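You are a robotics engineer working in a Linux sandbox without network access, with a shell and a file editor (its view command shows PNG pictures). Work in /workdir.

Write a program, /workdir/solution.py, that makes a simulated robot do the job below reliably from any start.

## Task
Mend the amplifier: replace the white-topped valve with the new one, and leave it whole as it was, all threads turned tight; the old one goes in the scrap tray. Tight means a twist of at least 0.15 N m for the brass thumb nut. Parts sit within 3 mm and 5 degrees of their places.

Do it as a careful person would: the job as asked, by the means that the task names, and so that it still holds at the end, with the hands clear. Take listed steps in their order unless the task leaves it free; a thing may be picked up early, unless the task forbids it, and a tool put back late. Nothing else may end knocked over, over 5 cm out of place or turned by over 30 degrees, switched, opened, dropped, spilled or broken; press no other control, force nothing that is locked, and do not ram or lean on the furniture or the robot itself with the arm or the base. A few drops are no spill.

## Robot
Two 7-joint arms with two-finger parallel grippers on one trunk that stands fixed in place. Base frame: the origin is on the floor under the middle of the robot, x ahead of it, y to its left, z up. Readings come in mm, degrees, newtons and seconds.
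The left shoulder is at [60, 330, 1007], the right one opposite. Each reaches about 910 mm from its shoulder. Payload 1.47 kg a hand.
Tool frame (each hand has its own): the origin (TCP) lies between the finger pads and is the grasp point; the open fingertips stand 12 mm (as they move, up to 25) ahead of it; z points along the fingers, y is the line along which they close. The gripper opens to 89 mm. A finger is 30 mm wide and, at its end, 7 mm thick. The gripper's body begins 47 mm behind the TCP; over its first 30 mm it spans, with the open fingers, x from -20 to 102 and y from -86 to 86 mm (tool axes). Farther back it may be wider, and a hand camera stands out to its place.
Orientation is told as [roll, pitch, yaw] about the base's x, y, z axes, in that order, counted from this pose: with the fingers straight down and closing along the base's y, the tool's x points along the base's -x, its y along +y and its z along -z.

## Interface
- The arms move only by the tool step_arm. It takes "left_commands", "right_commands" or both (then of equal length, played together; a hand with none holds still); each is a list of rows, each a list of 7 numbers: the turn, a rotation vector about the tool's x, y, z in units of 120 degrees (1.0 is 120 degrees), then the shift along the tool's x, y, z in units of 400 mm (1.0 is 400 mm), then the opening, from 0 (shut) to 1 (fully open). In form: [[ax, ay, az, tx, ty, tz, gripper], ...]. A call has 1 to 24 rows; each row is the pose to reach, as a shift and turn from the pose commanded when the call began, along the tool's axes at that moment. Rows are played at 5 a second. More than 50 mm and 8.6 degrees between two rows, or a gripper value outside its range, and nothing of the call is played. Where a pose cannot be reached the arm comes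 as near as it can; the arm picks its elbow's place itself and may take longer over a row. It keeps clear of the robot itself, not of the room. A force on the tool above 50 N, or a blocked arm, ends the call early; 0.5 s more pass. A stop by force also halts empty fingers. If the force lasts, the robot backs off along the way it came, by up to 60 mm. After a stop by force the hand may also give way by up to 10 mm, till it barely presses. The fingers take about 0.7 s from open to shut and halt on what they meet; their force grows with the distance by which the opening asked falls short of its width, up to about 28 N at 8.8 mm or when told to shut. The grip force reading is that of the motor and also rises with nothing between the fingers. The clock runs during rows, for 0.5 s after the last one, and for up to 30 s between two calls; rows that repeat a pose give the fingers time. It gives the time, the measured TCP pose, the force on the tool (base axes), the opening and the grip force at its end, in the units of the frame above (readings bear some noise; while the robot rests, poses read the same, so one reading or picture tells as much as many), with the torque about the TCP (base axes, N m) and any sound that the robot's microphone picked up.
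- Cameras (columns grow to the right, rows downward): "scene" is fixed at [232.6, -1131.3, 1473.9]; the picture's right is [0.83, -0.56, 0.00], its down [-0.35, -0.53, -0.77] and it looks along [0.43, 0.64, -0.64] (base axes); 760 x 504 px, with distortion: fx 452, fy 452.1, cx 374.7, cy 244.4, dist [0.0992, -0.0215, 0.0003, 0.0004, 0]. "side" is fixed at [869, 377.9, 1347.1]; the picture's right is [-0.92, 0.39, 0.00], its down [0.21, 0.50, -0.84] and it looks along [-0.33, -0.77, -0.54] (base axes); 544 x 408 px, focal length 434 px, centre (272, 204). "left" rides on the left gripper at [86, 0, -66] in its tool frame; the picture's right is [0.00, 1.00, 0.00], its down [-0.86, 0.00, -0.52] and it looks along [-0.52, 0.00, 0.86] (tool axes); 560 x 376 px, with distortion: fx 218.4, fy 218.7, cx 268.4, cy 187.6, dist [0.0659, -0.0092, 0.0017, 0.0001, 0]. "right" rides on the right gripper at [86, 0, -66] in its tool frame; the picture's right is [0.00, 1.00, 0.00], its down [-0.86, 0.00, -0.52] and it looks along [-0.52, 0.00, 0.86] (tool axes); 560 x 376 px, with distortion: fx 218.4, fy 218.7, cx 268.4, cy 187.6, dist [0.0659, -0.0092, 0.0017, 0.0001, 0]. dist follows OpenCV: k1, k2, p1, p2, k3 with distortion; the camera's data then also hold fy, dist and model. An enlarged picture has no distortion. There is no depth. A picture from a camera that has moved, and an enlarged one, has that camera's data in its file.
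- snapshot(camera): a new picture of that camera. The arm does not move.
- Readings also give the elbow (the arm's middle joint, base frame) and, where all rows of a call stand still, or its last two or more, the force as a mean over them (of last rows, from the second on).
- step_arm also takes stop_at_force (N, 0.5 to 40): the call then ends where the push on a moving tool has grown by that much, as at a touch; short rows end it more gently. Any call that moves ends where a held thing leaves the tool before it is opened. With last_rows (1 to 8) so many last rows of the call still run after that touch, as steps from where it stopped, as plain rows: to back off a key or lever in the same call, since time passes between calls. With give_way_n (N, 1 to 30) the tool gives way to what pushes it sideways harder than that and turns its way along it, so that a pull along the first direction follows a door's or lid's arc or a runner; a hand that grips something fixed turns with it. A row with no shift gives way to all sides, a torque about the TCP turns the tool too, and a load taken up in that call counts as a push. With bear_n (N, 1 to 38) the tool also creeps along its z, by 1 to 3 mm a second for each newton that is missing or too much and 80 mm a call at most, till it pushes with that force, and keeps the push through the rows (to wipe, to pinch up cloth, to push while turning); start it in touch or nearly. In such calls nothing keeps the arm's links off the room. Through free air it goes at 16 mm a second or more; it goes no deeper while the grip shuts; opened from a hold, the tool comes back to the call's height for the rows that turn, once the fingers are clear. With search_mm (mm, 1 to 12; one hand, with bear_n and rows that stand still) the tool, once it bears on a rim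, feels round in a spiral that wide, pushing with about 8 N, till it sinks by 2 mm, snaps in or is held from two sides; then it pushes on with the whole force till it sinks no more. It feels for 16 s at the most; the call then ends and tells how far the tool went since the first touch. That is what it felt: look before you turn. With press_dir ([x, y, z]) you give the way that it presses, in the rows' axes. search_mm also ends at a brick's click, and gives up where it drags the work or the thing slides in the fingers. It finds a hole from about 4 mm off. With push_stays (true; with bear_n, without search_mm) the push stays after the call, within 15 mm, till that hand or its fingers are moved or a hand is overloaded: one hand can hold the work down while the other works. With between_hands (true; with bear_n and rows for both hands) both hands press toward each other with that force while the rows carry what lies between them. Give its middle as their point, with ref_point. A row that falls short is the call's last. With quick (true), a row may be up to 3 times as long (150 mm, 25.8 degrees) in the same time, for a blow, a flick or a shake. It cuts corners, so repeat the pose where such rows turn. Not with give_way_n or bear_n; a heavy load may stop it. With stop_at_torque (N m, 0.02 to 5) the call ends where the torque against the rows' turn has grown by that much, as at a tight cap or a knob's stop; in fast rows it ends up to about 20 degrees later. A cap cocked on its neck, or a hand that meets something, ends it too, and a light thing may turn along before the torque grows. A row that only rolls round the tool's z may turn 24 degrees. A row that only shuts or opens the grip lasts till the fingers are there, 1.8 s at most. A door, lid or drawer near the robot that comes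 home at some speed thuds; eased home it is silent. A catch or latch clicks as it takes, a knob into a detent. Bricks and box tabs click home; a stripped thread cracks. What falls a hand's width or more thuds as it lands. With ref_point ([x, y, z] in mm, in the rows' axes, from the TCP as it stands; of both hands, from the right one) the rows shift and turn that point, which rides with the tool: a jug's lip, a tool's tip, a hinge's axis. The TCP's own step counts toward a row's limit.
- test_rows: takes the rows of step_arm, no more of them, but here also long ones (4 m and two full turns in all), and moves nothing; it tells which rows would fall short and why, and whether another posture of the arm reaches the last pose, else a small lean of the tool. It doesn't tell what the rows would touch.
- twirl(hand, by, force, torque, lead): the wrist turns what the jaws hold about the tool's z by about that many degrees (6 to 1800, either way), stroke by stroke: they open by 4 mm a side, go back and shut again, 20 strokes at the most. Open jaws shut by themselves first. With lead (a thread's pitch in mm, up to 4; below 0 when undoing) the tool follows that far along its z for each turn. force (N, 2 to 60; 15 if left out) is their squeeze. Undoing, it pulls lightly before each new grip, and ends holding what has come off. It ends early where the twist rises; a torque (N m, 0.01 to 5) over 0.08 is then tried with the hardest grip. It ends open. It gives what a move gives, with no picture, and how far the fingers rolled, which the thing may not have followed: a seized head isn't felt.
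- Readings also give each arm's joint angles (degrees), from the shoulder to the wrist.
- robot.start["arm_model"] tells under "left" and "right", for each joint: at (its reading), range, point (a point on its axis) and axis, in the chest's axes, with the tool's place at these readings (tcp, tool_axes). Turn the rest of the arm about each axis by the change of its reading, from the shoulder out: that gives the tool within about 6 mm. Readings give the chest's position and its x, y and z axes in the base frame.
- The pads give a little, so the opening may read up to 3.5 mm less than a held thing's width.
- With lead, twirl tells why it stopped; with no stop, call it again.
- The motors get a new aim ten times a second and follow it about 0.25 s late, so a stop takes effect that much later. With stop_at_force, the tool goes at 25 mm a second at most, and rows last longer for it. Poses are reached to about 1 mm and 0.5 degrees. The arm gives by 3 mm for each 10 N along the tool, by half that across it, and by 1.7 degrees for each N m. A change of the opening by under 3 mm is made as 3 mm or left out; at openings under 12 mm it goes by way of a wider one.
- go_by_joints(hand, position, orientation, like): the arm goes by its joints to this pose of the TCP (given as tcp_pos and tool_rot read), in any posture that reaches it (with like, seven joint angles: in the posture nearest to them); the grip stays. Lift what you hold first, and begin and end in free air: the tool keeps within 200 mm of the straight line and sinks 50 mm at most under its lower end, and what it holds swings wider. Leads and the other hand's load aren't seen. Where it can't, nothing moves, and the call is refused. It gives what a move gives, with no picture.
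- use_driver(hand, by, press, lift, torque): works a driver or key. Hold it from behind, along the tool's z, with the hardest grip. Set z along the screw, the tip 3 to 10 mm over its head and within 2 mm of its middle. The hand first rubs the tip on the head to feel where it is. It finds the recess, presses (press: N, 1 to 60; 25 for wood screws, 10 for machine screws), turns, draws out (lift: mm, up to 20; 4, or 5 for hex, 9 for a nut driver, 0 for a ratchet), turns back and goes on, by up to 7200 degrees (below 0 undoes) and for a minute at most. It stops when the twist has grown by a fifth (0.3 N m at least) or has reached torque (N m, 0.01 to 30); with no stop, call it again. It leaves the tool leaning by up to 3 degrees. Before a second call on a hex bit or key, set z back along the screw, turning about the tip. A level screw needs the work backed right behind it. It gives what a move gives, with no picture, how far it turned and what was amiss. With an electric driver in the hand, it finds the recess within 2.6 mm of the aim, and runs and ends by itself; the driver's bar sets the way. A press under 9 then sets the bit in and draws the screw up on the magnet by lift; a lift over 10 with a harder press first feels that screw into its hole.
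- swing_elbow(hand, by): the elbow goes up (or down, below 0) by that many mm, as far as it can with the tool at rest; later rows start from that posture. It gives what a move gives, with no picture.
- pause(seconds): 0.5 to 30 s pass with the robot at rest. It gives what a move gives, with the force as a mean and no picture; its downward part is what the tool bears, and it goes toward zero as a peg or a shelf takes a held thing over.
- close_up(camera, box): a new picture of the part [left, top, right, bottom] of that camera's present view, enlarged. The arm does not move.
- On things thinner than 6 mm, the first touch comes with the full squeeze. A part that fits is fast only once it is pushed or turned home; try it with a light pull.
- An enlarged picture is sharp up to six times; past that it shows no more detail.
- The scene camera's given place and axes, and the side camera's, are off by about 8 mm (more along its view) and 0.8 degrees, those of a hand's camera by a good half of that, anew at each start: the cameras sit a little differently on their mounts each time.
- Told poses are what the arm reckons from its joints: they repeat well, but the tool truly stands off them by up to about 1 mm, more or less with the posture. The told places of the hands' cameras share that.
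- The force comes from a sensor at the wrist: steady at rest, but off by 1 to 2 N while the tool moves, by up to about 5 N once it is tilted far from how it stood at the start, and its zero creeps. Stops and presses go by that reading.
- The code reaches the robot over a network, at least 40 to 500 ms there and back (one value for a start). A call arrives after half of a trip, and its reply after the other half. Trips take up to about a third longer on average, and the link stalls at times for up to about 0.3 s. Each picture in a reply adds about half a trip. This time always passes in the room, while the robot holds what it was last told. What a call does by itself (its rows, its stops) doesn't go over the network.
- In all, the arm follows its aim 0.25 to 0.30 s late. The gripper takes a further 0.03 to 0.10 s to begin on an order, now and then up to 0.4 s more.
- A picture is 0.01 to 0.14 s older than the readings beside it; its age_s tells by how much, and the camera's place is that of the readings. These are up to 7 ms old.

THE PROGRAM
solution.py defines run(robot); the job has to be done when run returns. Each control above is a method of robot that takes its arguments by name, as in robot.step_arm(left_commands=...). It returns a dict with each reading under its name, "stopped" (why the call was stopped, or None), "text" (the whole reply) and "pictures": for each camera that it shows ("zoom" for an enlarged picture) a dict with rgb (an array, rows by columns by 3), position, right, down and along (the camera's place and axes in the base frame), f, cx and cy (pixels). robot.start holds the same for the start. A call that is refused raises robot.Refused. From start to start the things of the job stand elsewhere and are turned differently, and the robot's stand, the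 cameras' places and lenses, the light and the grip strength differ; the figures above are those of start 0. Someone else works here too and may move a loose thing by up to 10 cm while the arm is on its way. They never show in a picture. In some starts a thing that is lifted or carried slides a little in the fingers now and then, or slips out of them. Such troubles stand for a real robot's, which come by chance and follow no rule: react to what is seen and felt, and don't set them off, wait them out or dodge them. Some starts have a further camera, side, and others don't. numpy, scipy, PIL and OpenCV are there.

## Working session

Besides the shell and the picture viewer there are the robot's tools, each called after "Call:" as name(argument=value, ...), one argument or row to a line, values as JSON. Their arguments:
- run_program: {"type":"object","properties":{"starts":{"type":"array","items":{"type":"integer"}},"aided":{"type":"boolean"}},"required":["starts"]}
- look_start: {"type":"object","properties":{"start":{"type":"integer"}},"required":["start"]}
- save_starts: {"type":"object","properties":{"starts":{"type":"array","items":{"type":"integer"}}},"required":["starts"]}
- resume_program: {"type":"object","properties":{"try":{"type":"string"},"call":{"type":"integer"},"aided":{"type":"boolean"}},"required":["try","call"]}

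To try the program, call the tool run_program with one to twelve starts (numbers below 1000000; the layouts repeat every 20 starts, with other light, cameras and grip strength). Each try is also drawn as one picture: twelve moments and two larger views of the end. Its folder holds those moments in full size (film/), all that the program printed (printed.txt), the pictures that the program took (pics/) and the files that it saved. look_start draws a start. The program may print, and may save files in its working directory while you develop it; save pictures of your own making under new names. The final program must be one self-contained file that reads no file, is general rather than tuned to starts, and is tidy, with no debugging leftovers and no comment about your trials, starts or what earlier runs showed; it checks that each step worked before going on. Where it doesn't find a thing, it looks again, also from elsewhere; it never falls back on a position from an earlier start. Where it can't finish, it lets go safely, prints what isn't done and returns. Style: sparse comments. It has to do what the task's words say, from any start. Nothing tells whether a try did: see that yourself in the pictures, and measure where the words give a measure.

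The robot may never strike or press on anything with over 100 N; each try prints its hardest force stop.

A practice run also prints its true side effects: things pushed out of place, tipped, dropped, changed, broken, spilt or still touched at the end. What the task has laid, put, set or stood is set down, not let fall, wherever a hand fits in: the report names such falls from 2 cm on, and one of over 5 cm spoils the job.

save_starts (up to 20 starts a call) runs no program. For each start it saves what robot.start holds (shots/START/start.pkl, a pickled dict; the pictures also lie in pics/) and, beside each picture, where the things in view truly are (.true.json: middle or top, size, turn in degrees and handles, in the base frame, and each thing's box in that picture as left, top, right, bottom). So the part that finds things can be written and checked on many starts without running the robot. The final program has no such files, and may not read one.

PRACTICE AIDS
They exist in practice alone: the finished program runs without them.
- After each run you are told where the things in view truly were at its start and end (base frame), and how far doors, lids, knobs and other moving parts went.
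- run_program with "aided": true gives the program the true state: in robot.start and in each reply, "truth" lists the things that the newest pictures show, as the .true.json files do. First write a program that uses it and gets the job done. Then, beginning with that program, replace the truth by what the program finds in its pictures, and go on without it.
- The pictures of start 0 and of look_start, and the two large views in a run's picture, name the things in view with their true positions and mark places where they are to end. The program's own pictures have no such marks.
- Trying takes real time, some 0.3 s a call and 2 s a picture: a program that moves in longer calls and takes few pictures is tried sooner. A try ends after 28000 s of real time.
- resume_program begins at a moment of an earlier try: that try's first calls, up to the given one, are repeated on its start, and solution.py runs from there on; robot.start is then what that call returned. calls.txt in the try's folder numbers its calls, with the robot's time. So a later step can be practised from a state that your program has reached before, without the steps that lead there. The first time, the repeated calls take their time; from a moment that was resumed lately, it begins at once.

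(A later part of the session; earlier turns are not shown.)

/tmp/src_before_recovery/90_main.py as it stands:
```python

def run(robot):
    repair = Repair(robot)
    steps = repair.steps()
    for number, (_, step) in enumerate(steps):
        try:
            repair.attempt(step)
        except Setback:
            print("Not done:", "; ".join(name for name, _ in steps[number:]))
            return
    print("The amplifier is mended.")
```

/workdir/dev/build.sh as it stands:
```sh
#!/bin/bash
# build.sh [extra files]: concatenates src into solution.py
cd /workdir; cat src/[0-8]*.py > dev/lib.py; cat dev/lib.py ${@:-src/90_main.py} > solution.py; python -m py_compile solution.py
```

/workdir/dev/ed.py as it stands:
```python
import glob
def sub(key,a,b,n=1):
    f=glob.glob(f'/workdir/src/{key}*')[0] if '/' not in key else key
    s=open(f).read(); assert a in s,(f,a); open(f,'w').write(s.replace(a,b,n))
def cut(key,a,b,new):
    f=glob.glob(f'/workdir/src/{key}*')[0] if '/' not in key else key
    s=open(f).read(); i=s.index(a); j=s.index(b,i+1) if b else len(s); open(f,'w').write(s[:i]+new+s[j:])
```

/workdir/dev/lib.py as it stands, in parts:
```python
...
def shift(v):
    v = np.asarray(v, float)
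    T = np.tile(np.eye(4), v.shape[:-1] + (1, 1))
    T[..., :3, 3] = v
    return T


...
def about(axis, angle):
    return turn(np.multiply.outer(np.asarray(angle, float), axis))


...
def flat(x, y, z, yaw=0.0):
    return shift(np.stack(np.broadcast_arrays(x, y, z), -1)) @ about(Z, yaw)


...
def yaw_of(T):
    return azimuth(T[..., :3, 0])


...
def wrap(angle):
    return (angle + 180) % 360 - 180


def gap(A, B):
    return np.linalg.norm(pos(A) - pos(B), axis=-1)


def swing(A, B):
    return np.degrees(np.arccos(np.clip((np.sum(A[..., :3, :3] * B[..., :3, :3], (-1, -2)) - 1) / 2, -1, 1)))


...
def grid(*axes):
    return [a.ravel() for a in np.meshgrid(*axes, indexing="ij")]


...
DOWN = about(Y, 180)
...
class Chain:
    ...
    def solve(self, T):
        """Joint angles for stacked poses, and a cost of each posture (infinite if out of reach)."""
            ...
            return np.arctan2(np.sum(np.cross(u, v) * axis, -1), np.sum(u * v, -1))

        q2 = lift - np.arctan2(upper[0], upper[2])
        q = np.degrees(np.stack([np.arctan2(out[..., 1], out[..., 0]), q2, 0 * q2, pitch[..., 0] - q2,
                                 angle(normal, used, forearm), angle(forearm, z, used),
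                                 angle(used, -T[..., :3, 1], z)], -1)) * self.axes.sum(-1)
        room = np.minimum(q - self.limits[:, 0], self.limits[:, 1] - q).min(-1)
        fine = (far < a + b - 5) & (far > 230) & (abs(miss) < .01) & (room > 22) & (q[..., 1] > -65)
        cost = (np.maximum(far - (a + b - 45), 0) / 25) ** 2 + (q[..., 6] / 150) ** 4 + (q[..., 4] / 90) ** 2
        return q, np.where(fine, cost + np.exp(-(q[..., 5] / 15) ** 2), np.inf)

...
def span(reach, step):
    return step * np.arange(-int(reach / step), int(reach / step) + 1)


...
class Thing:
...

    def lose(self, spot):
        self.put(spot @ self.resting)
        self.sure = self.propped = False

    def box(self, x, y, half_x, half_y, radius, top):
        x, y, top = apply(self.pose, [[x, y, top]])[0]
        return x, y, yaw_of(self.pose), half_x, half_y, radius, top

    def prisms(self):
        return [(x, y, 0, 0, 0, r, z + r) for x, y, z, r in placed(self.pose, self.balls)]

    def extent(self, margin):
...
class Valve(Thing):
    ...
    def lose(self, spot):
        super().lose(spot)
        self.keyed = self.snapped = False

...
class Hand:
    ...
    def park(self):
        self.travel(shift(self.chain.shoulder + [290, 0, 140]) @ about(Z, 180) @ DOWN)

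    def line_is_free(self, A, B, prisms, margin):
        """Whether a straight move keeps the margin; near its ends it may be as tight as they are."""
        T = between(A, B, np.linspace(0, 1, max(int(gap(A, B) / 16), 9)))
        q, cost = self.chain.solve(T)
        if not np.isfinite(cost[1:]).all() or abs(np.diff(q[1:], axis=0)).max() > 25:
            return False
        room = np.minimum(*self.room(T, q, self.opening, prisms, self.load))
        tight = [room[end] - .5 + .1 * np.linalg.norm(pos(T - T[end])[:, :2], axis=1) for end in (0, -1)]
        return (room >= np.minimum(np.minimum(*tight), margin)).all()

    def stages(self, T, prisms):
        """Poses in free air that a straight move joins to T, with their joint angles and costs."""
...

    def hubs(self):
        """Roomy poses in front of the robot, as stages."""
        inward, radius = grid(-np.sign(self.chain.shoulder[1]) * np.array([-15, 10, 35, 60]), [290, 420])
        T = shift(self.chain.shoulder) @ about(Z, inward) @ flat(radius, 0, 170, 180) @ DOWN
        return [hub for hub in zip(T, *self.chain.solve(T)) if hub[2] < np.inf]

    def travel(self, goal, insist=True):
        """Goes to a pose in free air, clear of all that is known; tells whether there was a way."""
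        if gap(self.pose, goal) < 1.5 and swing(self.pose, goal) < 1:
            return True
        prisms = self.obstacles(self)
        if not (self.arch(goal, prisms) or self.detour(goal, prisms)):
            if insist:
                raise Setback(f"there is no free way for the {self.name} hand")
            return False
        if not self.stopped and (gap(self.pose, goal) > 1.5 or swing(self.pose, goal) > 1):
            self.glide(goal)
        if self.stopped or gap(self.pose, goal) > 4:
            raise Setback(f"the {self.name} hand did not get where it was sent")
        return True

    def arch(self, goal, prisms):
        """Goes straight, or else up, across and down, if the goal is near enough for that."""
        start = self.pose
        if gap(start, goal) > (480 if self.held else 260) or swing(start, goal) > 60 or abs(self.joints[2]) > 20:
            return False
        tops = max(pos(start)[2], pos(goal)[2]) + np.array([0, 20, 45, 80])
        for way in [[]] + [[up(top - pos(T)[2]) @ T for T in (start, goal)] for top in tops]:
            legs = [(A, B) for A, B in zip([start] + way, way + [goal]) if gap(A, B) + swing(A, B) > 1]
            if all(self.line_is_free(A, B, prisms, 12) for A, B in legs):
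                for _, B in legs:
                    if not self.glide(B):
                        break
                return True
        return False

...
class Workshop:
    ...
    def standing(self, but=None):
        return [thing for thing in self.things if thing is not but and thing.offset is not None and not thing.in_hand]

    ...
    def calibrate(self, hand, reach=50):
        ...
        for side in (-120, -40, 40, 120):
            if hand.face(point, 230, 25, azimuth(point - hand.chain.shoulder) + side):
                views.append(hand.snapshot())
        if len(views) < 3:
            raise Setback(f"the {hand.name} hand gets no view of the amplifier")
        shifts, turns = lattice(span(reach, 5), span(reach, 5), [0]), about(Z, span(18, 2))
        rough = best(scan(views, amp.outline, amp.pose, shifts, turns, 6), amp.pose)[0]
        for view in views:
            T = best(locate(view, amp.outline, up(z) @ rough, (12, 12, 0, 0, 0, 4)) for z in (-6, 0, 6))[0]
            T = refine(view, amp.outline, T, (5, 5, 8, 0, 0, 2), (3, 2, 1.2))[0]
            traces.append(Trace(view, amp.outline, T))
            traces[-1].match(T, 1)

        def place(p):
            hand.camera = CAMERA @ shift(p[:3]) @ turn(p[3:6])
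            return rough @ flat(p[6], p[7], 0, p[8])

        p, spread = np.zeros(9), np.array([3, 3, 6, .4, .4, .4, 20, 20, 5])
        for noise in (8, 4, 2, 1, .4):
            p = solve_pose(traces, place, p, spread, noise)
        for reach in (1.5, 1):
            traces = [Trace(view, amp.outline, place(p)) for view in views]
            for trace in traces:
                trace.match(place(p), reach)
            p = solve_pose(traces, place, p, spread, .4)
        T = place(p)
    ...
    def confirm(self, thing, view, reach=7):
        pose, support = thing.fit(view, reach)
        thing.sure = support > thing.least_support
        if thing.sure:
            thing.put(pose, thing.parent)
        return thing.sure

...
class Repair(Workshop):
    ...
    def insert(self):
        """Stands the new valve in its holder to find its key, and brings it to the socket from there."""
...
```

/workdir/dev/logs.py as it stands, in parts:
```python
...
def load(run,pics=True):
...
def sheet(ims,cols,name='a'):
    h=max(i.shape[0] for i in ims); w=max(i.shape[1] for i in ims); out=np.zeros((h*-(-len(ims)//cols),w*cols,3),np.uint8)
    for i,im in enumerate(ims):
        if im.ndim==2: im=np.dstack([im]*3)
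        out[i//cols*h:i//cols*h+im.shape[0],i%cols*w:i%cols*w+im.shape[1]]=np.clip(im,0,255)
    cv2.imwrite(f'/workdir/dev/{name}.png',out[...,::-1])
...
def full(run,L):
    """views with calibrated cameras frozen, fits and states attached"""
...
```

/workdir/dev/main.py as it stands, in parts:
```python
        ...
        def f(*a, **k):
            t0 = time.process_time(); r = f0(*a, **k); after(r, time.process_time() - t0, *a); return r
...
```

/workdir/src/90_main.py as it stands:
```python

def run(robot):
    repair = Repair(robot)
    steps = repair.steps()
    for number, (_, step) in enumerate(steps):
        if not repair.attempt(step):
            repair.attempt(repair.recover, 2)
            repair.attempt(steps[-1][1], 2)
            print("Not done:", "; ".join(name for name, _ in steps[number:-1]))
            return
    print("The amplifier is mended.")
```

View /workdir/dev/a.png

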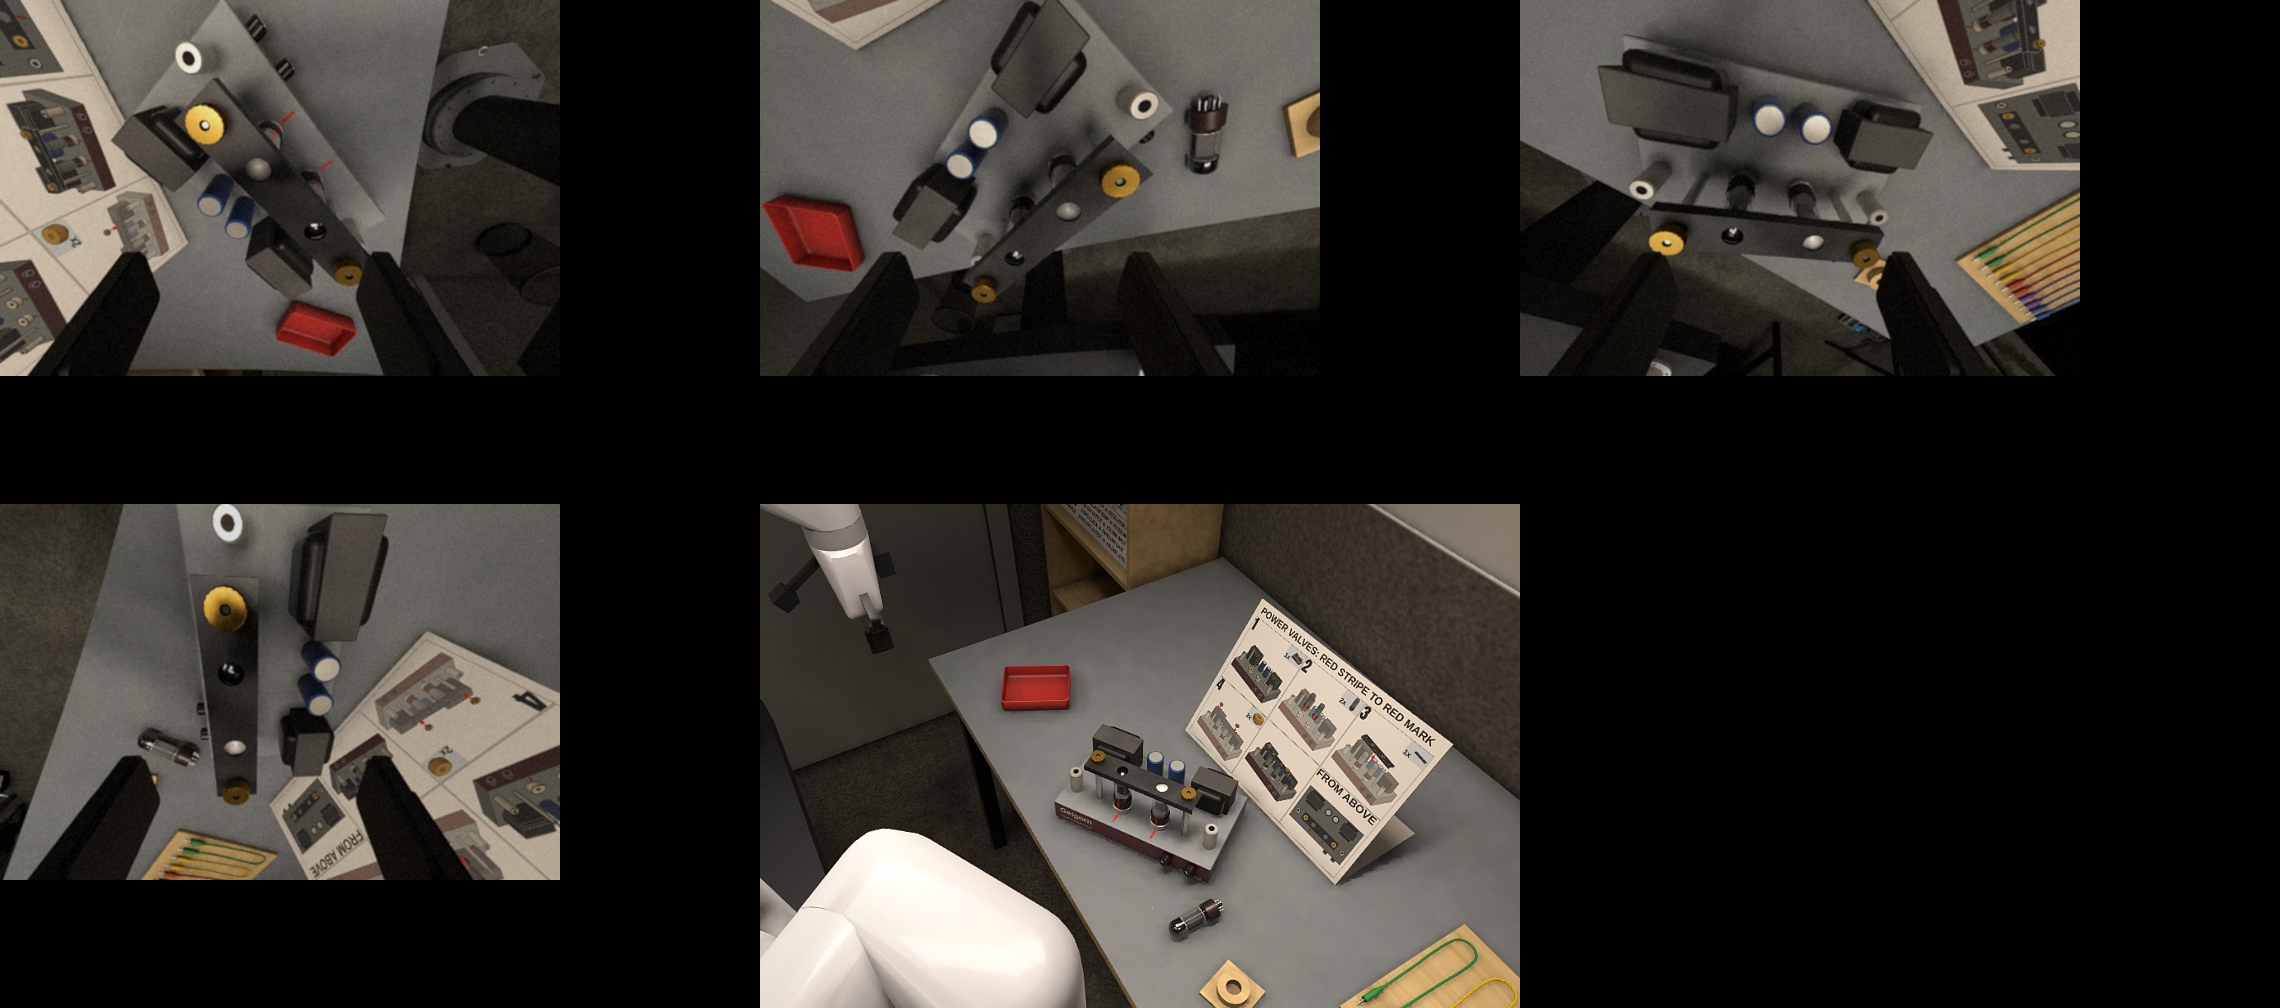

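```bash
cd /workdir; for s in 34 37; do echo "== $s"; awk '/DROP/{c++} c>0' runs/022_start$s/trace.txt | grep -v "regrip\|twist<" | sed -E 's/ T \[[^]]*\]//' | cut -c1-200 | tail -n 200 | grep -n "" | grep -A32 -m1 "DROP.*\(35.0, 66\|131.0, 53\)"; done
```

```text
== 34
1:# DROP first nut [39.0, 82.0, 264.0] -> ([40.0, -81.0, 157.0], 0) ([35.0, 66.0, 59.0], 30)
2:# SETBACK the left hand did not get where it was sent
3:67 159 step_ l set_jaws<recover [696.4 249.9 1030.6] [0.1 -0.1 -41.7] F [0.5 0.0 -0.2] o 34.1  
4:68 161 step_ l glide<recover [696.3 249.6 1060.4] [0.1 -0.1 -41.7] F [0.2 -0.2 0.0] o 34.1 {'_force': 25} 
5:69 168 go_by l travel<<genexpr><face<glances<recognise [664.3 374.0 929.6] [-0.2 31.1 90.4] F [0.3 0.4 0.3] o 34.1  
6:# fit amplifier reach 7 sup 0.71 moved [0.2 0.2 0. ] err [0.7 0.9 0. ] yaw -43.9/-44.0 tilt 0.0/0 0.3s
7:71 170 step_ l glide<travel<<genexpr><face [664.2 374.0 964.6] [-0.2 31.1 90.4] F [0.6 0.3 0.2] o 34.1  
8:72 176 go_by l travel<<genexpr><face<glances<perched [679.6 223.5 1014.0] [15.9 17.2 -70.4] F [-0.2 -0.3 -0.5] o 34.1  
9:73 178 step_ l glide<travel<<genexpr><face<glances [679.5 224.3 979.1] [15.9 17.3 -70.4] F [0.0 -0.6 -0.5] o 34.1  
10:75 181 go_by l travel<<genexpr><face<glances<perched [694.4 258.1 984.0] [5.1 1.5 -135.9] F [0.3 -0.1 0.1] o 34.1  
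11:# perched first nut 1 False err [  8.5 -14.1 108.5] yaw -131.7/112.0 tilt 0.0/30 2.3s
12:77 184 step_ l glide<arch<travel<<genexpr><face [624.1 219.2 926.8] [23.1 28.9 -85.5] F [-0.3 -0.1 -1.2] o 34.1  
13:79 188 step_ l glide<arch<travel<<genexpr><face [578.4 332.0 958.5] [14.5 4.3 -43.0] F [0.1 -0.3 -0.4] o 34.1  
14:# fit first nut reach 14 sup 0.97 moved [-6.3 11.6  0. ] err [ 0.1  0.5 -0.5] yaw 90.0/-44.0 tilt 0.0/0 2.5s
15:# fit first nut reach 3 sup 0.97 moved [ 0. -0.  0.] err [ 0.1  0.5 -0.5] yaw 90.0/-44.0 tilt 0.0/0 0.1s
16:# route first nut 5.5 ('left', 'lean 0', array([ 0., -0., 26.]), 'goal', array([470., 470., 740.]), 'tilt 0') 4.5s
17:81 198 go_by l travel<take<pick<store<unscrew [577.9 362.5 961.1] [0.1 0.0 -135.2] F [0.2 -0.1 0.2] o 34.1  
18:82 200 step_ l set_jaws<take<pick<store<unscrew [578.1 362.6 961.0] [0.1 0.0 -135.1] F [0.6 -0.3 0.2] o 34.1  
19:# fit first nut reach 7 sup 0.94 moved [-0.3  0.2  0. ] err [-0.2  0.7 -0.5] yaw 135.0/-44.0 tilt 0.0/0 0.0s
20:84 201 step_ l glide<take<pick<store<unscrew [578.2 362.8 956.2] [0.1 0.1 -135.1] F [0.6 -0.1 0.3] o 34.1  
21:85 204 step_ l glide<take<pick<store<unscrew [577.8 362.4 916.4] [0.1 0.0 -135.1] F [0.4 0.0 0.3] o 34.1 {'_force': 6} 
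22:86 205 step_ l set_jaws<take<pick<store<unscrew [577.7 362.6 916.6] [0.0 0.0 -135.1] F [-0.3 0.5 0.6] o 22.9  
23:87 206 step_ l lift<lift<pick<store<unscrew [577.7 362.6 916.6] [0.0 0.1 -135.0] F [0.0 -0.2 0.1] o 22.9 {'_force': 22} stopped in row 2 (left hand): force
24:# SETBACK the first nut was not carried safely
25:88 208 step_ l glide<recover [577.6 362.6 916.7] [0.0 0.1 -135.0] F [1.0 -0.4 0.1] o 22.9 {'_force': 25} stopped in row 2 (left hand): force
26:# SETBACK the first nut was not carried safely
27:89 210 step_ l glide<recover [577.4 362.4 916.7] [0.0 0.1 -135.0] F [0.6 -0.8 0.2] o 22.9 {'_force': 25} stopped in row 3 (left hand): force
28:# SETBACK the first nut was not carried safely
29:90 211 step_ l glide<recover [576.9 362.1 917.2] [-0.1 0.0 -135.1] F [-1.5 -1.3 0.1] o 22.9 {'_force': 25} stopped in row 2 (left hand): force
30:# SETBACK the first nut was not carried safely
31:91 213 step_ l glide<recover [576.9 362.1 917.2] [-0.2 -0.2 -135.0] F [-0.5 -1.0 0.3] o 22.9 {'_force': 25} stopped in row 3 (left hand): force
32:# SETBACK the first nut was not carried safely
== 37
1:# DROP first nut [110.0, 94.0, 230.0] -> ([40.0, -82.0, 157.0], 0) ([131.0, 53.0, 11.0], 90)
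2:# SETBACK the right hand did not get where it was sent
3:111 302 step_ r set_jaws<recover [644.3 -92.4 997.9] [0.0 7.9 -88.4] F [0.1 -0.1 0.0] o 34.0  
4:112 304 step_ r glide<recover [644.6 -96.5 1027.5] [0.0 7.9 -88.4] F [-0.3 0.2 0.2] o 34.0 {'_force': 25} 
5:113 306 go_by r travel<park<use<observer<glances [350.1 -329.5 1147.8] [-0.1 0.3 -179.8] F [-0.3 0.2 0.4] o 34.0  
6:114 310 go_by l travel<<genexpr><face<glances<recognise [674.0 57.9 968.8] [1.7 21.3 166.7] F [0.3 -0.2 -0.1] o 88.8  
7:115 311 step_ l glide<travel<<genexpr><face<glances [673.4 58.0 932.5] [1.6 21.2 166.7] F [0.5 0.0 -0.8] o 88.8  
8:# fit amplifier reach 7 sup 0.79 moved [0.1 0.1 0. ] err [-0.1 -0.2  0. ] yaw -54.5/-54.0 tilt 0.0/0 0.5s
9:117 314 step_ l glide<travel<park<use [673.5 57.7 966.6] [1.6 21.3 166.7] F [0.2 -0.1 -0.1] o 88.8  
10:118 316 go_by l travel<park<use<observer<glances [350.3 330.4 1147.4] [0.2 0.1 179.9] F [0.5 0.3 0.0] o 88.8  
11:119 320 go_by r travel<<genexpr><face<glances<perched [683.0 -78.3 975.4] [20.3 22.7 -56.1] F [-0.1 0.1 0.2] o 34.0  
12:121 323 go_by r travel<<genexpr><face<glances<perched [675.3 -28.1 982.3] [14.6 4.2 -120.8] F [-0.5 -0.2 0.2] o 34.0  
13:# perched first nut 1 False err [ 41.2 -20.6  -4.5] yaw -178.4/164.0 tilt 0.0/90 1.9s
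14:123 326 step_ r glide<travel<<genexpr><face [675.4 -27.8 1016.7] [14.6 4.2 -120.8] F [-0.5 -0.4 0.4] o 34.0  
15:124 329 go_by r travel<<genexpr><face<lookouts<search [549.6 -135.6 914.1] [5.7 50.9 -143.9] F [0.0 0.3 0.1] o 34.0  
16:126 333 go_by r travel<park<use<observer<glances [349.5 -329.9 1147.5] [0.1 0.2 179.9] F [-0.2 -0.3 0.4] o 34.0  
17:127 338 go_by l travel<<genexpr><face<glances<recognise [532.0 101.2 921.0] [10.2 60.3 172.4] F [0.7 -0.1 -0.6] o 88.8  
18:# fit first nut reach 14 sup 0.98 moved [ 5.3 13.9  0. ] err [-1.5  0.3 -0.5] yaw 90.0/-54.0 tilt 0.0/0 2.3s
19:# fit first nut reach 3 sup 0.98 moved [-0. -0.  0.] err [-1.5  0.3 -0.5] yaw 90.0/-54.0 tilt 0.0/0 0.0s
20:# route first nut 6.4 ('left', 'lean 0', array([ 0., -0., 26.]), 'goal', array([610., 270., 740.]), 'tilt 0') 2.2s
21:129 344 step_ l glide<travel<take<pick [532.0 100.5 990.8] [10.2 60.4 172.5] F [0.5 -0.2 -0.7] o 88.8  
22:130 348 go_by l travel<take<pick<store<unscrew [597.9 94.4 996.5] [-0.2 0.1 180.0] F [0.3 -0.2 -0.1] o 88.8  
23:131 349 step_ l glide<travel<take<pick<store [597.1 94.3 961.2] [-0.2 0.0 179.9] F [0.6 -0.1 0.1] o 88.8  
24:132 350 step_ l set_jaws<take<pick<store<unscrew [597.2 94.3 961.6] [-0.2 0.1 179.9] F [0.5 0.0 -0.1] o 34.0  
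25:# fit first nut reach 7 sup 0.98 moved [ 0.7 -0.4  0. ] err [-0.8 -0.1 -0.5] yaw 90.0/-54.0 tilt 0.0/0 0.1s
26:134 352 step_ l glide<take<pick<store<unscrew [598.3 93.5 956.0] [-0.2 0.1 179.9] F [0.3 0.0 0.0] o 34.0  
27:135 354 step_ l glide<take<pick<store<unscrew [598.5 93.7 916.4] [-0.2 0.1 179.9] F [0.4 -0.1 -0.1] o 34.0 {'_force': 6} 
28:136 355 step_ l set_jaws<take<pick<store<unscrew [598.5 93.8 916.5] [-0.2 0.1 179.9] F [-0.1 0.2 0.0] o 22.8  
29:137 357 step_ l lift<lift<pick<store<unscrew [598.5 93.8 916.6] [-0.1 0.1 179.9] F [-0.2 0.2 -0.1] o 22.8 {'_force': 22} stopped in row 2 (left hand): force
30:# SETBACK the first nut was not carried safely
31:138 358 step_ l glide<recover [598.4 93.8 916.6] [-0.2 0.1 179.9] F [-0.1 0.3 -0.3] o 22.8 {'_force': 25} stopped in row 3 (left hand): force
32:# SETBACK the first nut was not carried safely
33:139 360 step_ l glide<recover [598.3 93.8 916.7] [-0.1 0.2 179.9] F [-0.3 0.1 -0.2] o 22.8 {'_force': 25} stopped in row 3 (left hand): force
```

```bash
cd /workdir; for f in $(grep -l "left the tool" runs/0[01]*/trace.txt runs/020*/trace.txt runs/021*/trace.txt); do echo "== $f"; grep -B4 -A1 -m1 "left the tool" $f | sed -E 's/ T \[[^]]*\]//' | cut -c1-190; done; ls runs | cut -c1-3 | uniq -c | tail -12
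```

```text
== runs/011_start5/trace.txt
38 55 step_ r glide<settle<_run_code<_run_module_as_main [597.2 -283.2 924.3] [-1.1 -0.2 84.9] F [7.7 -2.2 18.3] o 36.7  
39 57 step_ r glide<settle<_run_code<_run_module_as_main [597.0 -283.1 924.0] [-1.0 -0.1 85.3] F [12.6 -3.1 26.4] o 37.7  
40 58 step_ r glide<settle<_run_code<_run_module_as_main [596.2 -282.8 923.9] [-1.3 0.3 85.1] F [16.5 -4.0 33.3] o 38.4  
41 60 step_ r set_jaws<_run_code<_run_module_as_main [598.6 -283.0 928.9] [-0.5 0.2 85.1] F [0.0 0.1 0.9] o 1.7  stopped in row 2 (right hand): the arm was blocked; the commanded pose is now
42 60 step_ r _run_code<_run_module_as_main [599.3 -283.1 927.6] [-1.0 0.2 86.4] F [0.8 0.0 1.6] o 0.0  stopped in row 1 (right hand): the held thing left the tool; the commanded pose is now
43 62 step_ r _run_code<_run_module_as_main [597.7 -282.6 927.3] [-1.0 0.4 104.9] F [4.1 -1.1 13.9] o 0.0  
== runs/013_start14/trace.txt
94 207 step_ l holds_fast<unscrew [577.3 364.3 930.7] [-0.2 0.3 -29.6] F [-0.2 -0.3 -0.4] o 23.1 {'_force': 4} 
95 208 step_ l lift<unscrew [577.7 364.2 961.0] [-0.2 0.3 -29.6] F [-0.3 -0.5 -0.5] o 23.1  
# route second nut 2.9 ('left', 'lean 0', array([ 0.,  0., 27.]), 'goal', array([530., 550., 740.]), 'tilt 0') 0.1s
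96 210 step_ l glide<travel<carry<lay [577.1 434.2 961.6] [-0.2 0.3 -29.6] F [-0.1 -0.3 0.0] o 22.9  
97 210 go_by l travel<carry<lay<store<unscrew [577.0 434.3 961.6] [-0.2 0.3 -29.6] F [-0.2 -0.4 0.0] o 0.0  stopped (left hand): the held thing left the tool
# SETBACK the left hand did not get where it was sent
== runs/015_start12/trace.txt
# fit first nut reach 7 sup 0.80 moved [ 0.1 -0.4  0. ] err [-0.7  0.5  0.5] yaw -15.0/-70.0 tilt 0.0/0 0.1s
348 809 step_ l glide<take<fetch<screw_on [629.3 -30.2 806.2] [0.1 0.0 75.1] F [0.0 0.2 0.1] o 34.0  
349 812 step_ l glide<take<fetch<screw_on [629.5 -30.4 766.5] [0.2 0.0 75.1] F [0.0 0.1 0.2] o 34.0 {'_force': 6} 
350 813 step_ l set_jaws<take<fetch<screw_on [629.4 -30.4 766.6] [0.2 0.0 75.1] F [-0.1 0.1 0.2] o 24.0  
351 815 step_ l lift<fetch<screw_on [629.3 -30.2 811.2] [0.2 0.0 75.1] F [0.0 0.0 -0.2] o 0.0  stopped in row 5 (left hand): the held thing left the tool
# SETBACK the first nut was not carried safely
== runs/021_start23/trace.txt
77 175 step_ r lift<unscrew [637.9 -325.1 961.2] [0.0 -0.1 -30.9] F [0.2 0.2 -0.6] o 24.1  
# route first nut 3.1 ('right', 'lean 0', array([ 0., -0., 26.]), 'goal', array([ 730., -490.,  740.]), 'tilt 0') 0.0s
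78 177 step_ r glide<travel<carry<lay [637.8 -324.7 996.9] [0.0 -0.1 -30.9] F [0.2 0.1 -0.1] o 24.1  
79 178 step_ r glide<travel<carry<lay [638.1 -324.3 1031.7] [0.1 0.0 -30.9] F [0.2 0.2 -0.3] o 24.1  
80 182 go_by r travel<carry<lay<store<unscrew [729.7 -487.0 814.9] [0.0 0.0 137.7] F [0.1 0.6 -0.2] o 0.0  stopped (right hand): the held thing left the tool
# SETBACK the right hand did not get where it was sent
      8 011
      2 012
      6 013
     12 014
     12 015
      1 016
      1 017
      1 018
      1 019
      8 020
     12 021
     10 022
```

```bash
cd /workdir; for s in 23 35 39 36; do echo "== $s"; grep "^#" runs/022_start$s/trace.txt | grep -A14 "DROP" | cut -c1-170 | tail -17; done
```

```text
== 23
# wrench right lean 0 412.0 704.0 0.5s
# route second nut 3.4 ('right', 'lean 0', array([ 0., -0., 26.]), 'goal', array([ 645., -162.,  896.]), 'tilt 0') 0.1s
# fit second nut reach 7 sup 0.96 moved [-0.4 -0.   0. ] err [ 0.  -0.4  0.5] yaw -150.0/-19.0 tilt 0.0/0 0.0s
# DROP second nut [43.0, -233.0, 46.0] -> ([27.0, -253.0, 11.0], 90) ([-62.0, 241.0, 6.0], 0)
# SETBACK the second nut was not carried safely
# fit second nut reach 14 sup 0.82 moved [-5.9 -7.2 11.5] err [ 1.6 -1.1  0.5] yaw 126.0/-38.0 tilt 90.0/90 1.9s
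# fit second nut reach 3 sup 0.83 moved [0.1 0.  0. ] err [ 1.7 -1.   0.5] yaw 126.0/-38.0 tilt 90.0/90 0.1s
# route second nut inf None 0.0s
# SETBACK the second nut could not be laid on the bench
# route second nut inf None 0.0s
# SETBACK the second nut could not be laid on the bench
# route second nut inf None 0.0s
# SETBACK the second nut could not be laid on the bench
# route second nut inf None 0.0s
# SETBACK the second nut could not be laid on the bench
# route second nut inf None 0.0s
# SETBACK the second nut could not be laid on the bench
== 35
# DROP first nut [38.0, 79.0, 230.0] -> ([40.0, -82.0, 157.0], 0) ([23.0, 45.0, 157.0], 180)
# SETBACK the right hand did not get where it was sent
# fit amplifier reach 7 sup 0.85 moved [-0.2  0.2  0. ] err [-0.3  0.3  0. ] yaw -58.6/-58.0 tilt 0.0/0 0.3s
# perched first nut 1 False err [  5.2 -37.8  10.5] yaw -119.4/-89.0 tilt 0.0/180 1.7s
# fit first nut reach 14 sup 0.45 moved [ 1.3  2.6 11.5] err [ 77.8  51.3 -92.5] yaw 18.0/-89.0 tilt 90.0/180 1.8s
# fit first nut reach 3 sup 0.47 moved [-0.6 -0.4  0. ] err [ 77.2  50.9 -92.5] yaw 18.0/-89.0 tilt 90.0/180 0.1s
# fit first nut reach 14 sup 0.37 moved [ 10.8 -30.2   0. ] err [ 88.8  32.1 -92.5] yaw 162.0/-89.0 tilt 90.0/180 1.5s
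# fit first nut reach 3 sup 0.38 moved [ 1.1 -3.3  0. ] err [ 87.8  29.7 -92.5] yaw 162.0/-89.0 tilt 90.0/180 0.1s
# fit first nut reach 14 sup 0.71 moved [6.9 5.2 0. ] err [-0.9 -0.6 -0.5] yaw 90.0/-89.0 tilt 0.0/180 1.5s
# fit first nut reach 3 sup 0.70 moved [0. 0. 0.] err [-0.9 -0.6 -0.5] yaw 90.0/-89.0 tilt 0.0/180 0.0s
# route first nut 6.6 ('right', 'lean 0', array([ 0., -0., 26.]), 'goal', array([630.,  50., 740.]), 'tilt 0') 1.6s
# fit first nut reach 7 sup 0.72 moved [ 3.2 -0.1  0. ] err [ 2.3 -0.7 -0.5] yaw 90.0/-89.0 tilt 0.0/180 0.1s
# SETBACK the first nut was not carried safely
# fit first nut reach 14 sup 0.65 moved [-1.9 13.3 11.5] err [-3.2  6.3  3.5] yaw 18.0/34.0 tilt 90.0/58 1.8s
# fit first nut reach 3 sup 0.65 moved [-0.  0.  0.] err [-3.2  6.3  3.5] yaw 18.0/34.0 tilt 90.0/58 0.1s
== 39
# route new valve 3.0 ('right', 'lean 0', array([-0., -0., 33.]), 'goal', array([ 656., -135.,  840.]), 'tilt 0') 0.1s
--
# DROP bar [145.0, 103.0, 195.0] -> ([144.0, 103.0, 6.0], 0)
# SETBACK the right hand did not get where it was sent
# fit amplifier reach 7 sup 0.70 moved [-0.1 -0.   0. ] err [1.3 0.1 0. ] yaw -80.0/-80.0 tilt 0.0/0 0.4s
# perched bar 1 False err [ 0.3 -0.3  0. ] yaw -79.9/-81.0 tilt 0.0/0 2.7s
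# fit bar reach 14 sup 0.40 moved [ 1.8 15.   0. ] err [-11.   70.8   0. ] yaw 99.0/-81.0 tilt 0.0/0 0.4s
# fit bar reach 3 sup 0.42 moved [0.2 0.  0. ] err [-10.8  70.8   0. ] yaw 98.8/-81.0 tilt 0.0/0 0.3s
# fit bar reach 14 sup 0.38 moved [ 0.4 -0.2  0. ] err [-10.6  70.5   0. ] yaw 99.3/-81.0 tilt 0.0/0 0.3s
# fit bar reach 3 sup 0.38 moved [ 0. -0.  0.] err [-10.6  70.5   0. ] yaw 99.3/-81.0 tilt 0.0/0 0.1s
# fit bar reach 14 sup 0.47 moved [10.5 -1.9  0. ] err [-2.2 17.9  0. ] yaw 99.1/-81.0 tilt 0.0/0 0.4s
# fit bar reach 3 sup 0.47 moved [-0. -0.  0.] err [-2.2 17.8  0. ] yaw 99.1/-81.0 tilt 0.0/0 0.2s
# fit bar reach 14 sup 0.76 moved [  3.  -18.6   0. ] err [ 0.8 -0.7  0. ] yaw 99.2/-81.0 tilt 0.0/0 0.5s
# fit bar reach 3 sup 0.76 moved [0. 0. 0.] err [ 0.8 -0.7  0. ] yaw 99.2/-81.0 tilt 0.0/0 0.2s
# route bar inf None 0.0s
# route bar inf None 0.0s
# SETBACK no hand can bring the bar where it belongs
== 36
# fit old valve reach 14 sup 0.28 moved [-2.6  0.8  0. ] err [ -6.  223.4 -74.4] yaw -165.0/-105.0 tilt 91.3/60 0.5s
--
# DROP old valve [57.0, 8.0, 296.0] -> ([419.0, -186.0, -725.0], 91)
# SETBACK the left hand did not get where it was sent
# fit scrap tray reach 7 sup 0.97 moved [-0.   0.4  0. ] err [-0.8  0.5  0. ] yaw -157.1/-67.0 tilt 0.0/0 0.3s
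# perched old valve 1 False err [ 292.6 -287.5  793.3] yaw -161.4/-160.0 tilt 91.3/91 3.3s
# fit old valve reach 14 sup 0.31 moved [ -3.2 -15.2   0.3] err [ 264.4 -255.7  740.6] yaw 0.0/-160.0 tilt 91.2/91 0.6s
# fit old valve reach 3 sup 0.31 moved [-0.2 -0.7  0. ] err [ 264.3 -256.4  740.7] yaw 0.0/-160.0 tilt 91.2/91 0.2s
# fit old valve reach 14 sup 0.32 moved [ -5.5 -14.8  -0.3] err [ 258.9 -270.4  740.3] yaw -180.0/-160.0 tilt 91.3/91 0.7s
# fit old valve reach 3 sup 0.32 moved [-0.  -0.1 -0. ] err [ 258.9 -270.6  740.3] yaw -180.0/-160.0 tilt 91.3/91 0.2s
# fit old valve reach 14 sup 0.41 moved [-1.8 15.4  0.3] err [ 178.9 -186.   740.6] yaw 165.0/-160.0 tilt 91.2/91 0.9s
# fit old valve reach 3 sup 0.41 moved [-0.9 -0.8 -0. ] err [ 178.  -186.8  740.6] yaw 165.0/-160.0 tilt 91.3/91 0.2s
# fit old valve reach 14 sup 0.48 moved [  2.8 -12.2   0.3] err [ 181.7 -198.2  740.9] yaw -15.0/-160.0 tilt 91.3/91 0.7s
# fit old valve reach 3 sup 0.55 moved [-0.   2.3 -0. ] err [ 181.7 -196.   740.8] yaw -15.0/-160.0 tilt 91.3/91 0.1s
# fit old valve reach 14 sup 0.19 moved [12.5 -3.   0.2] err [ 352.1 -126.5  740.5] yaw 30.0/-160.0 tilt 91.3/91 0.6s
# fit old valve reach 3 sup 0.21 moved [ 0.5  0.4 -0. ] err [ 352.7 -126.1  740.5] yaw 30.0/-160.0 tilt 91.3/91 0.1s
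# fit old valve reach 14 sup 0.26 moved [-10.2   6.1  -0.2] err [ 341.9 -120.3  740.3] yaw 30.0/-160.0 tilt 91.3/91 0.6s
```

```bash
cd /workdir; cat > /tmp/e.py <<'E'
import sys; sys.path.insert(0,'dev')
from ed import *
# fringe of reach
sub('20','''        cost = (np.maximum(far - (a + b - 45), 0) / 25) ** 2 + (q[..., 6] / 150) ** 4 + (q[..., 4] / 90) ** 2
        return q, np.where(fine, cost + np.exp(-(q[..., 5] / 15) ** 2), np.inf)''',
'''        stretch = np.clip((far - (a + b - 45)) / 40, 0, 1)
        cost = 2.5 * stretch ** 2 + 3 * stretch ** 10 + (q[..., 6] / 150) ** 4 + (q[..., 4] / 90) ** 2
        return q, np.where(fine, cost + np.exp(-(q[..., 5] / 15) ** 2), np.inf)''')
sub('50','''        self.travel(shift(self.chain.shoulder + [290, 0, 140]) @ about(Z, 180) @ DOWN)''',
'''        self.travel(self.hub(-28, 290))''')
cut('50','    def hubs(self):','    def travel(','''    def hub(self, inward, radius):
        shoulder = self.chain.shoulder
        return shift(shoulder) @ about(Z, -np.sign(shoulder[1]) * inward) @ flat(radius, 0, 150, 180) @ DOWN

    def hubs(self):
        """Roomy poses in front of the robot, as stages."""
        T = self.hub(*grid([-15, 10, 35, 60], [290, 420]))
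        return [hub for hub in zip(T, *self.chain.solve(T)) if hub[2] < np.inf]

''')
sub('50','''        if gap(start, goal) > (480 if self.held else 260) or swing(start, goal) > 60 or abs(self.joints[2]) > 20:
''','''        farthest, widest = (480, 170) if self.held else (260, 60)
        if gap(start, goal) > farthest or swing(start, goal) > widest or abs(self.joints[2]) > 20:
''')
sub('50','''np.linspace(0, 1, max(int(gap(A, B) / 16), 9)))''','''np.linspace(0, 1, int(max(gap(A, B) / 16, swing(A, B) / 8, 9))))''')
# calibration
sub('60','for z in (-6, 0, 6))[0]','for z in span(16, 8))[0]')
sub('60','np.array([3, 3, 6, .4, .4, .4, 20, 20, 5])','np.array([3, 3, 8, .4, .4, .4, 20, 20, 5])')
# twins
sub('60','''        thing.sure = support > thing.least_support
        if thing.sure:''','''        twins = [other for other in self.standing(thing) if type(other) is type(thing) and other.sure]
        thing.sure = support > thing.least_support and all(gap(other.pose, pose) > 14 for other in twins)
        if thing.sure:''')
sub('40','''    def prisms(self):
        return super().prisms() if self.propped else [self.box(0, 0, 19.5, 98, 0, 0)]
''','''    def lose(self, spot):
        super().lose(spot if abs(wrap(yaw_of(spot) - yaw_of(self.pose))) < 90 else spot @ about(Z, 180))

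    def prisms(self):
        return super().prisms() if self.propped else [self.box(0, 0, 19.5, 98, 0, 0)]
''')
E
python /tmp/e.py; dev/build.sh; cat > /tmp/c.py <<'E'
import sys,glob; sys.path.insert(0,'/workdir/dev')
from logs import *; import lib as L; from lib import *
np.set_printoptions(precision=1, suppress=True, linewidth=170)
for n in range(20):
    d=pickle.load(open(f'/workdir/shots/{n}/start.pkl','rb'))
    print(n,d['left_tcp_pos'],d['left_elbow'],d['right_tcp_pos'],d['right_elbow'])
E
python /tmp/c.py; grep -h "^# cal" runs/02[012]*/trace.txt | sed -E 's/ err.*//' | awk -F'[][]' '{print $2}' | awk '{printf "%.0f ", $3}'; cat dev/t_cal3.py | head -40
```

```text
0 [462.7, -0.4, 1111.9] [143.2, 270.8, 1287.0] [337.2, -414.3, 1115.8] [7.1, -171.9, 1252.8]
1 [318.6, -41.6, 1149.6] [80.0, 297.1, 1301.9] [354.3, -533.9, 1097.0] [29.0, -262.2, 1295.1]
2 [390.0, 42.1, 1087.2] [69.0, 324.0, 1304.1] [416.2, -422.8, 1103.2] [55.0, -209.0, 1278.8]
3 [382.2, 85.1, 1129.3] [51.9, 345.0, 1304.0] [311.1, -238.0, 1180.7] [15.1, -481.8, 1259.1]
4 [329.5, 212.6, 1138.9] [38.0, 490.8, 1257.1] [380.6, -94.0, 1157.7] [52.9, -344.9, 1304.3]
5 [385.1, 68.5, 1171.0] [65.1, 322.1, 1305.1] [286.9, -659.7, 1130.1] [25.0, -333.0, 1303.1]
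6 [335.2, 202.3, 1126.7] [9.0, 454.1, 1273.0] [388.4, -50.6, 1122.2] [65.9, -322.0, 1303.9]
7 [330.8, 323.8, 1133.5] [-48.0, 459.8, 1252.0] [390.7, -25.4, 1094.3] [77.0, -312.0, 1303.9]
8 [379.6, 96.1, 1184.7] [56.9, 339.2, 1305.0] [424.9, -183.5, 1083.2] [84.0, -436.0, 1283.7]
9 [389.9, -36.9, 1062.4] [104.9, 282.1, 1297.0] [186.4, -709.9, 1102.4] [50.8, -307.8, 1303.9]
10 [390.6, -28.6, 1090.3] [103.0, 285.2, 1298.1] [347.6, -305.2, 1101.2] [7.9, -525.0, 1226.0]
11 [321.3, 223.7, 1137.1] [16.0, 486.1, 1256.1] [388.6, -50.7, 1189.3] [81.9, -309.0, 1303.0]
12 [317.2, 337.4, 1166.4] [-10.1, 148.9, 1232.9] [463.0, 6.4, 1094.8] [144.0, -271.1, 1285.9]
13 [372.9, 118.3, 1186.8] [51.0, 359.8, 1303.1] [313.3, -639.8, 1133.4] [36.0, -325.8, 1304.0]
14 [356.0, 455.8, 1115.8] [28.0, 201.0, 1273.0] [316.1, 48.3, 1144.0] [83.1, -295.0, 1302.0]
15 [385.1, 65.9, 1124.9] [57.0, 329.0, 1305.0] [300.3, -650.3, 1112.8] [27.1, -328.9, 1302.9]
16 [434.9, 479.9, 1098.9] [63.0, 276.1, 1300.0] [320.5, 4.4, 1191.0] [72.0, -310.0, 1304.1]
17 [385.2, 256.0, 1138.5] [48.0, 479.9, 1263.9] [395.0, -550.0, 1099.9] [58.0, -290.9, 1302.0]
18 [355.5, 165.4, 1174.6] [41.0, 415.9, 1290.9] [337.9, -198.3, 1158.8] [30.1, -457.0, 1274.9]
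19 [413.2, 207.2, 1121.9] [91.1, 464.9, 1269.9] [354.5, -167.6, 1094.9] [19.1, -426.1, 1286.0]
5 2 5 -5 2 2 -7 0 -2 5 0 0 4 4 -3 -4 -9 -0 -7 5 -3 -0 4 1 0 -9 -7 5 8 6 6 -1 15 -9 -0 -7 0 4 2 0 -5 14 7 -7 -10 -0 -0 -5 7 4 -3 import sys,time,glob; sys.path.insert(0,'dev')
from logs import *; import lib as L; from lib import *
np.set_printoptions(precision=1,suppress=True,linewidth=170)
rng=np.random.default_rng(0)
for run in sys.argv[1:]:
    allv=views(run,L); V=[v for v in allv if ('calibrate' in v.stack or v.tag=='cal') and v.kind!='zoom'][:4]
    t=[x for v in allv for x in true(v,'valve power amplifier')][0]; A=flat(*t['centre'][:2],BENCH,t['yaw']-90)
    w=Workshop.__new__(Workshop); w.amp=Amplifier('a'); w.amp.put(A@flat(*rng.uniform(-30,30,2),0,rng.uniform(-12,12))); w.views=[]
    h=V[0].hand; it=iter(V); h.set_jaws=lambda x:0; h.face=lambda *a:True; h.snapshot=lambda:next(it); h.chain=type('c',(),dict(shoulder=np.zeros(3)))
    t0=time.time()
    try: w.calibrate(h)
    except Setback as e: print('FAIL')
    D=inv(A)@w.amp.pose; print(run,pos(D),'%.1f'%yaw_of(D),pos(inv(CAMERA)@h.camera),[round(refine(v,w.amp.outline,w.amp.pose,(.1,.1,0,0,0,0),(1,))[1].item(),2) for v in V],'%.1fs'%(time.time()-t0))
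```

```bash
cd /workdir; python dev/t_cal3.py 022_start35 022_start3{2,3,4,6,7,8,9} 021_start2{0,1,2,3,4,5,6,7,8,9} 021_start3{0,1} 2>&1 | tail -24
```

```text
022_start35 [-0.1 -0.4  0. ] -0.6 [ 4.6 -2.6 14. ] [0.89, 0.64, 0.74, 0.62] 11.9s
022_start32 [ 1.  -0.2  0. ] 0.9 [0.2 4.2 0.3] [0.9, 0.63, 0.75, 0.64] 11.2s
022_start33 [ 0.2 -0.5  0. ] 0.3 [3.4 2.6 2. ] [0.73, 0.79, 0.7, 0.71] 11.9s
022_start34 [-0.9 -0.1  0. ] 0.3 [ 4.4 -0.  -5.1] [0.72, 0.64, 0.85, 0.61] 11.6s
022_start36 [ 0.6 -1.   0. ] -0.3 [ 2.  -0.1 -7. ] [0.69, 0.68, 0.62, 0.73] 10.8s
022_start37 [0.3 0.1 0. ] -0.4 [ 0.9  0.2 -0.1] [0.69, 0.7, 0.71, 0.76] 11.4s
022_start38 [-1.   0.5  0. ] 0.3 [ 1.6  0.6 -5.4] [0.68, 0.71, 0.67, 0.73] 11.1s
022_start39 [-1.3  0.1  0. ] 0.1 [-3.3 -2.1  4.3] [0.69, 0.75, 0.61, 0.79] 11.2s
021_start20 [-0.3  0.1  0. ] 0.4 [ 1.6  1.9 -2.6] [0.7, 0.69, 0.63, 0.72] 9.9s
021_start21 [ 0.4 -0.7  0. ] 0.5 [ 1.8  4.  -3.6] [0.63, 0.8, 0.66, 0.94] 12.3s
021_start22 [-0.4 -0.   0. ] -0.7 [ 0.9  0.9 -8.7] [0.69, 0.67, 0.79, 0.7] 12.2s
021_start23 [-0.2 -0.3  0. ] 0.1 [ 3.4  1.7 -0. ] [0.66, 0.67, 0.64, 0.71] 12.1s
021_start24 [-0.9 -0.2  0. ] 0.4 [ 0.7 -5.5  5.3] [0.91, 0.62, 0.67, 0.59] 11.2s
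021_start25 [ 0.5 -0.4  0. ] 0.4 [-0.8 -4.1 -0.5] [0.57, 0.67, 0.56, 0.81] 10.0s
021_start26 [-0.1 -0.4  0. ] -0.4 [-0.4  2.1  1.1] [0.68, 0.58, 0.57, 0.68] 11.1s
021_start27 [-0.5 -0.9  0. ] -0.2 [ 5.4  0.4 -9.1] [0.82, 0.59, 0.85, 0.63] 12.2s
021_start28 [-0.3 -1.1  0. ] 0.5 [1.5 5.3 5.2] [0.6, 0.78, 0.6, 0.59] 11.3s
021_start29 [0.9 0.1 0. ] -0.2 [-2. -3.  6.] [0.66, 0.75, 0.68, 0.96] 11.4s
021_start30 [-0.5  0.   0. ] 0.2 [-0.6  0.4  6. ] [0.77, 0.64, 0.77, 0.65] 8.5s
021_start31 [-0.   0.6  0. ] -0.6 [ 3.1  2.  -1.4] [0.58, 0.69, 0.73, 0.66] 14.0s
```

```bash
cd /workdir; grep -B3 -A9 "sup 0.71 moved \[6.9" runs/022_start35/trace.txt | sed -E 's/ T \[[^]]*\]//' | cut -c1-170; python - <<'E'
import sys; sys.path.insert(0,'/workdir/dev')
from logs import *; import lib as L; from lib import *
V=full('022_start35',L)
vs=[v for v in V if v.n>124 and v.kind=='zoom'][:12]
print([(v.n,[round(f['sup'],2) for f in v.fits]) for v in vs])
sheet([cv2.putText(v.rgb.copy(),str(v.n),(5,20),0,.6,(255,255,0),2) for v in vs[3:9]],3)
E
```

```text
# fit first nut reach 3 sup 0.38 moved [ 1.1 -3.3  0. ] err [ 87.8  29.7 -92.5] yaw 162.0/-89.0 tilt 90.0/180 0.1s
146 336 go_by r travel<<genexpr><face<glances<recognise [734.2 -215.0 958.3] [14.4 4.3 -37.7] F [1.4 0.7 -0.4] o 34.0  
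147 337 step_ r glide<travel<<genexpr><face<glances [684.4 -264.5 958.4] [14.5 4.3 -37.8] F [1.0 0.3 -0.6] o 34.0  
# fit first nut reach 14 sup 0.71 moved [6.9 5.2 0. ] err [-0.9 -0.6 -0.5] yaw 90.0/-89.0 tilt 0.0/180 1.5s
# fit first nut reach 3 sup 0.70 moved [0. 0. 0.] err [-0.9 -0.6 -0.5] yaw 90.0/-89.0 tilt 0.0/180 0.0s
# route first nut 6.6 ('right', 'lean 0', array([ 0., -0., 26.]), 'goal', array([630.,  50., 740.]), 'tilt 0') 1.6s
149 345 go_by r travel<take<pick<store<unscrew [696.2 -239.7 961.6] [0.2 0.0 180.0] F [0.6 0.2 0.3] o 34.0  
150 346 step_ r set_jaws<take<pick<store<unscrew [696.2 -239.7 961.6] [0.2 0.0 -179.9] F [0.6 0.3 0.3] o 34.0  
# fit first nut reach 7 sup 0.72 moved [ 3.2 -0.1  0. ] err [ 2.3 -0.7 -0.5] yaw 90.0/-89.0 tilt 0.0/180 0.1s
152 348 step_ r glide<take<pick<store<unscrew [698.9 -239.8 956.6] [0.2 -0.1 -179.9] F [0.4 0.8 0.0] o 34.0  
153 351 step_ r glide<take<pick<store<unscrew [698.6 -240.0 916.9] [0.2 0.0 -179.9] F [0.3 -0.1 0.1] o 34.0 {'_force': 6} 
154 352 step_ r set_jaws<take<pick<store<unscrew [698.6 -240.1 917.0] [0.2 0.0 -179.9] F [0.1 -0.3 0.3] o 22.8  
155 355 step_ r lift<lift<pick<store<unscrew [698.9 -239.8 961.5] [0.1 0.0 -179.9] F [0.5 0.0 -0.1] o 0.0 {'_force': 22} heard: thud | stopped in row 5 (right hand): the 
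[(130, [np.float64(0.85)]), (134, []), (136, []), (143, [np.float64(0.45), np.float64(0.47)]), (145, [np.float64(0.37), np.float64(0.38)]), (148, [np.float64(0.71), np.float64(0.7)]), (151, [np.float64(0.72)]), (164, [np.float64(0.65), np.float64(0.65)])]
```

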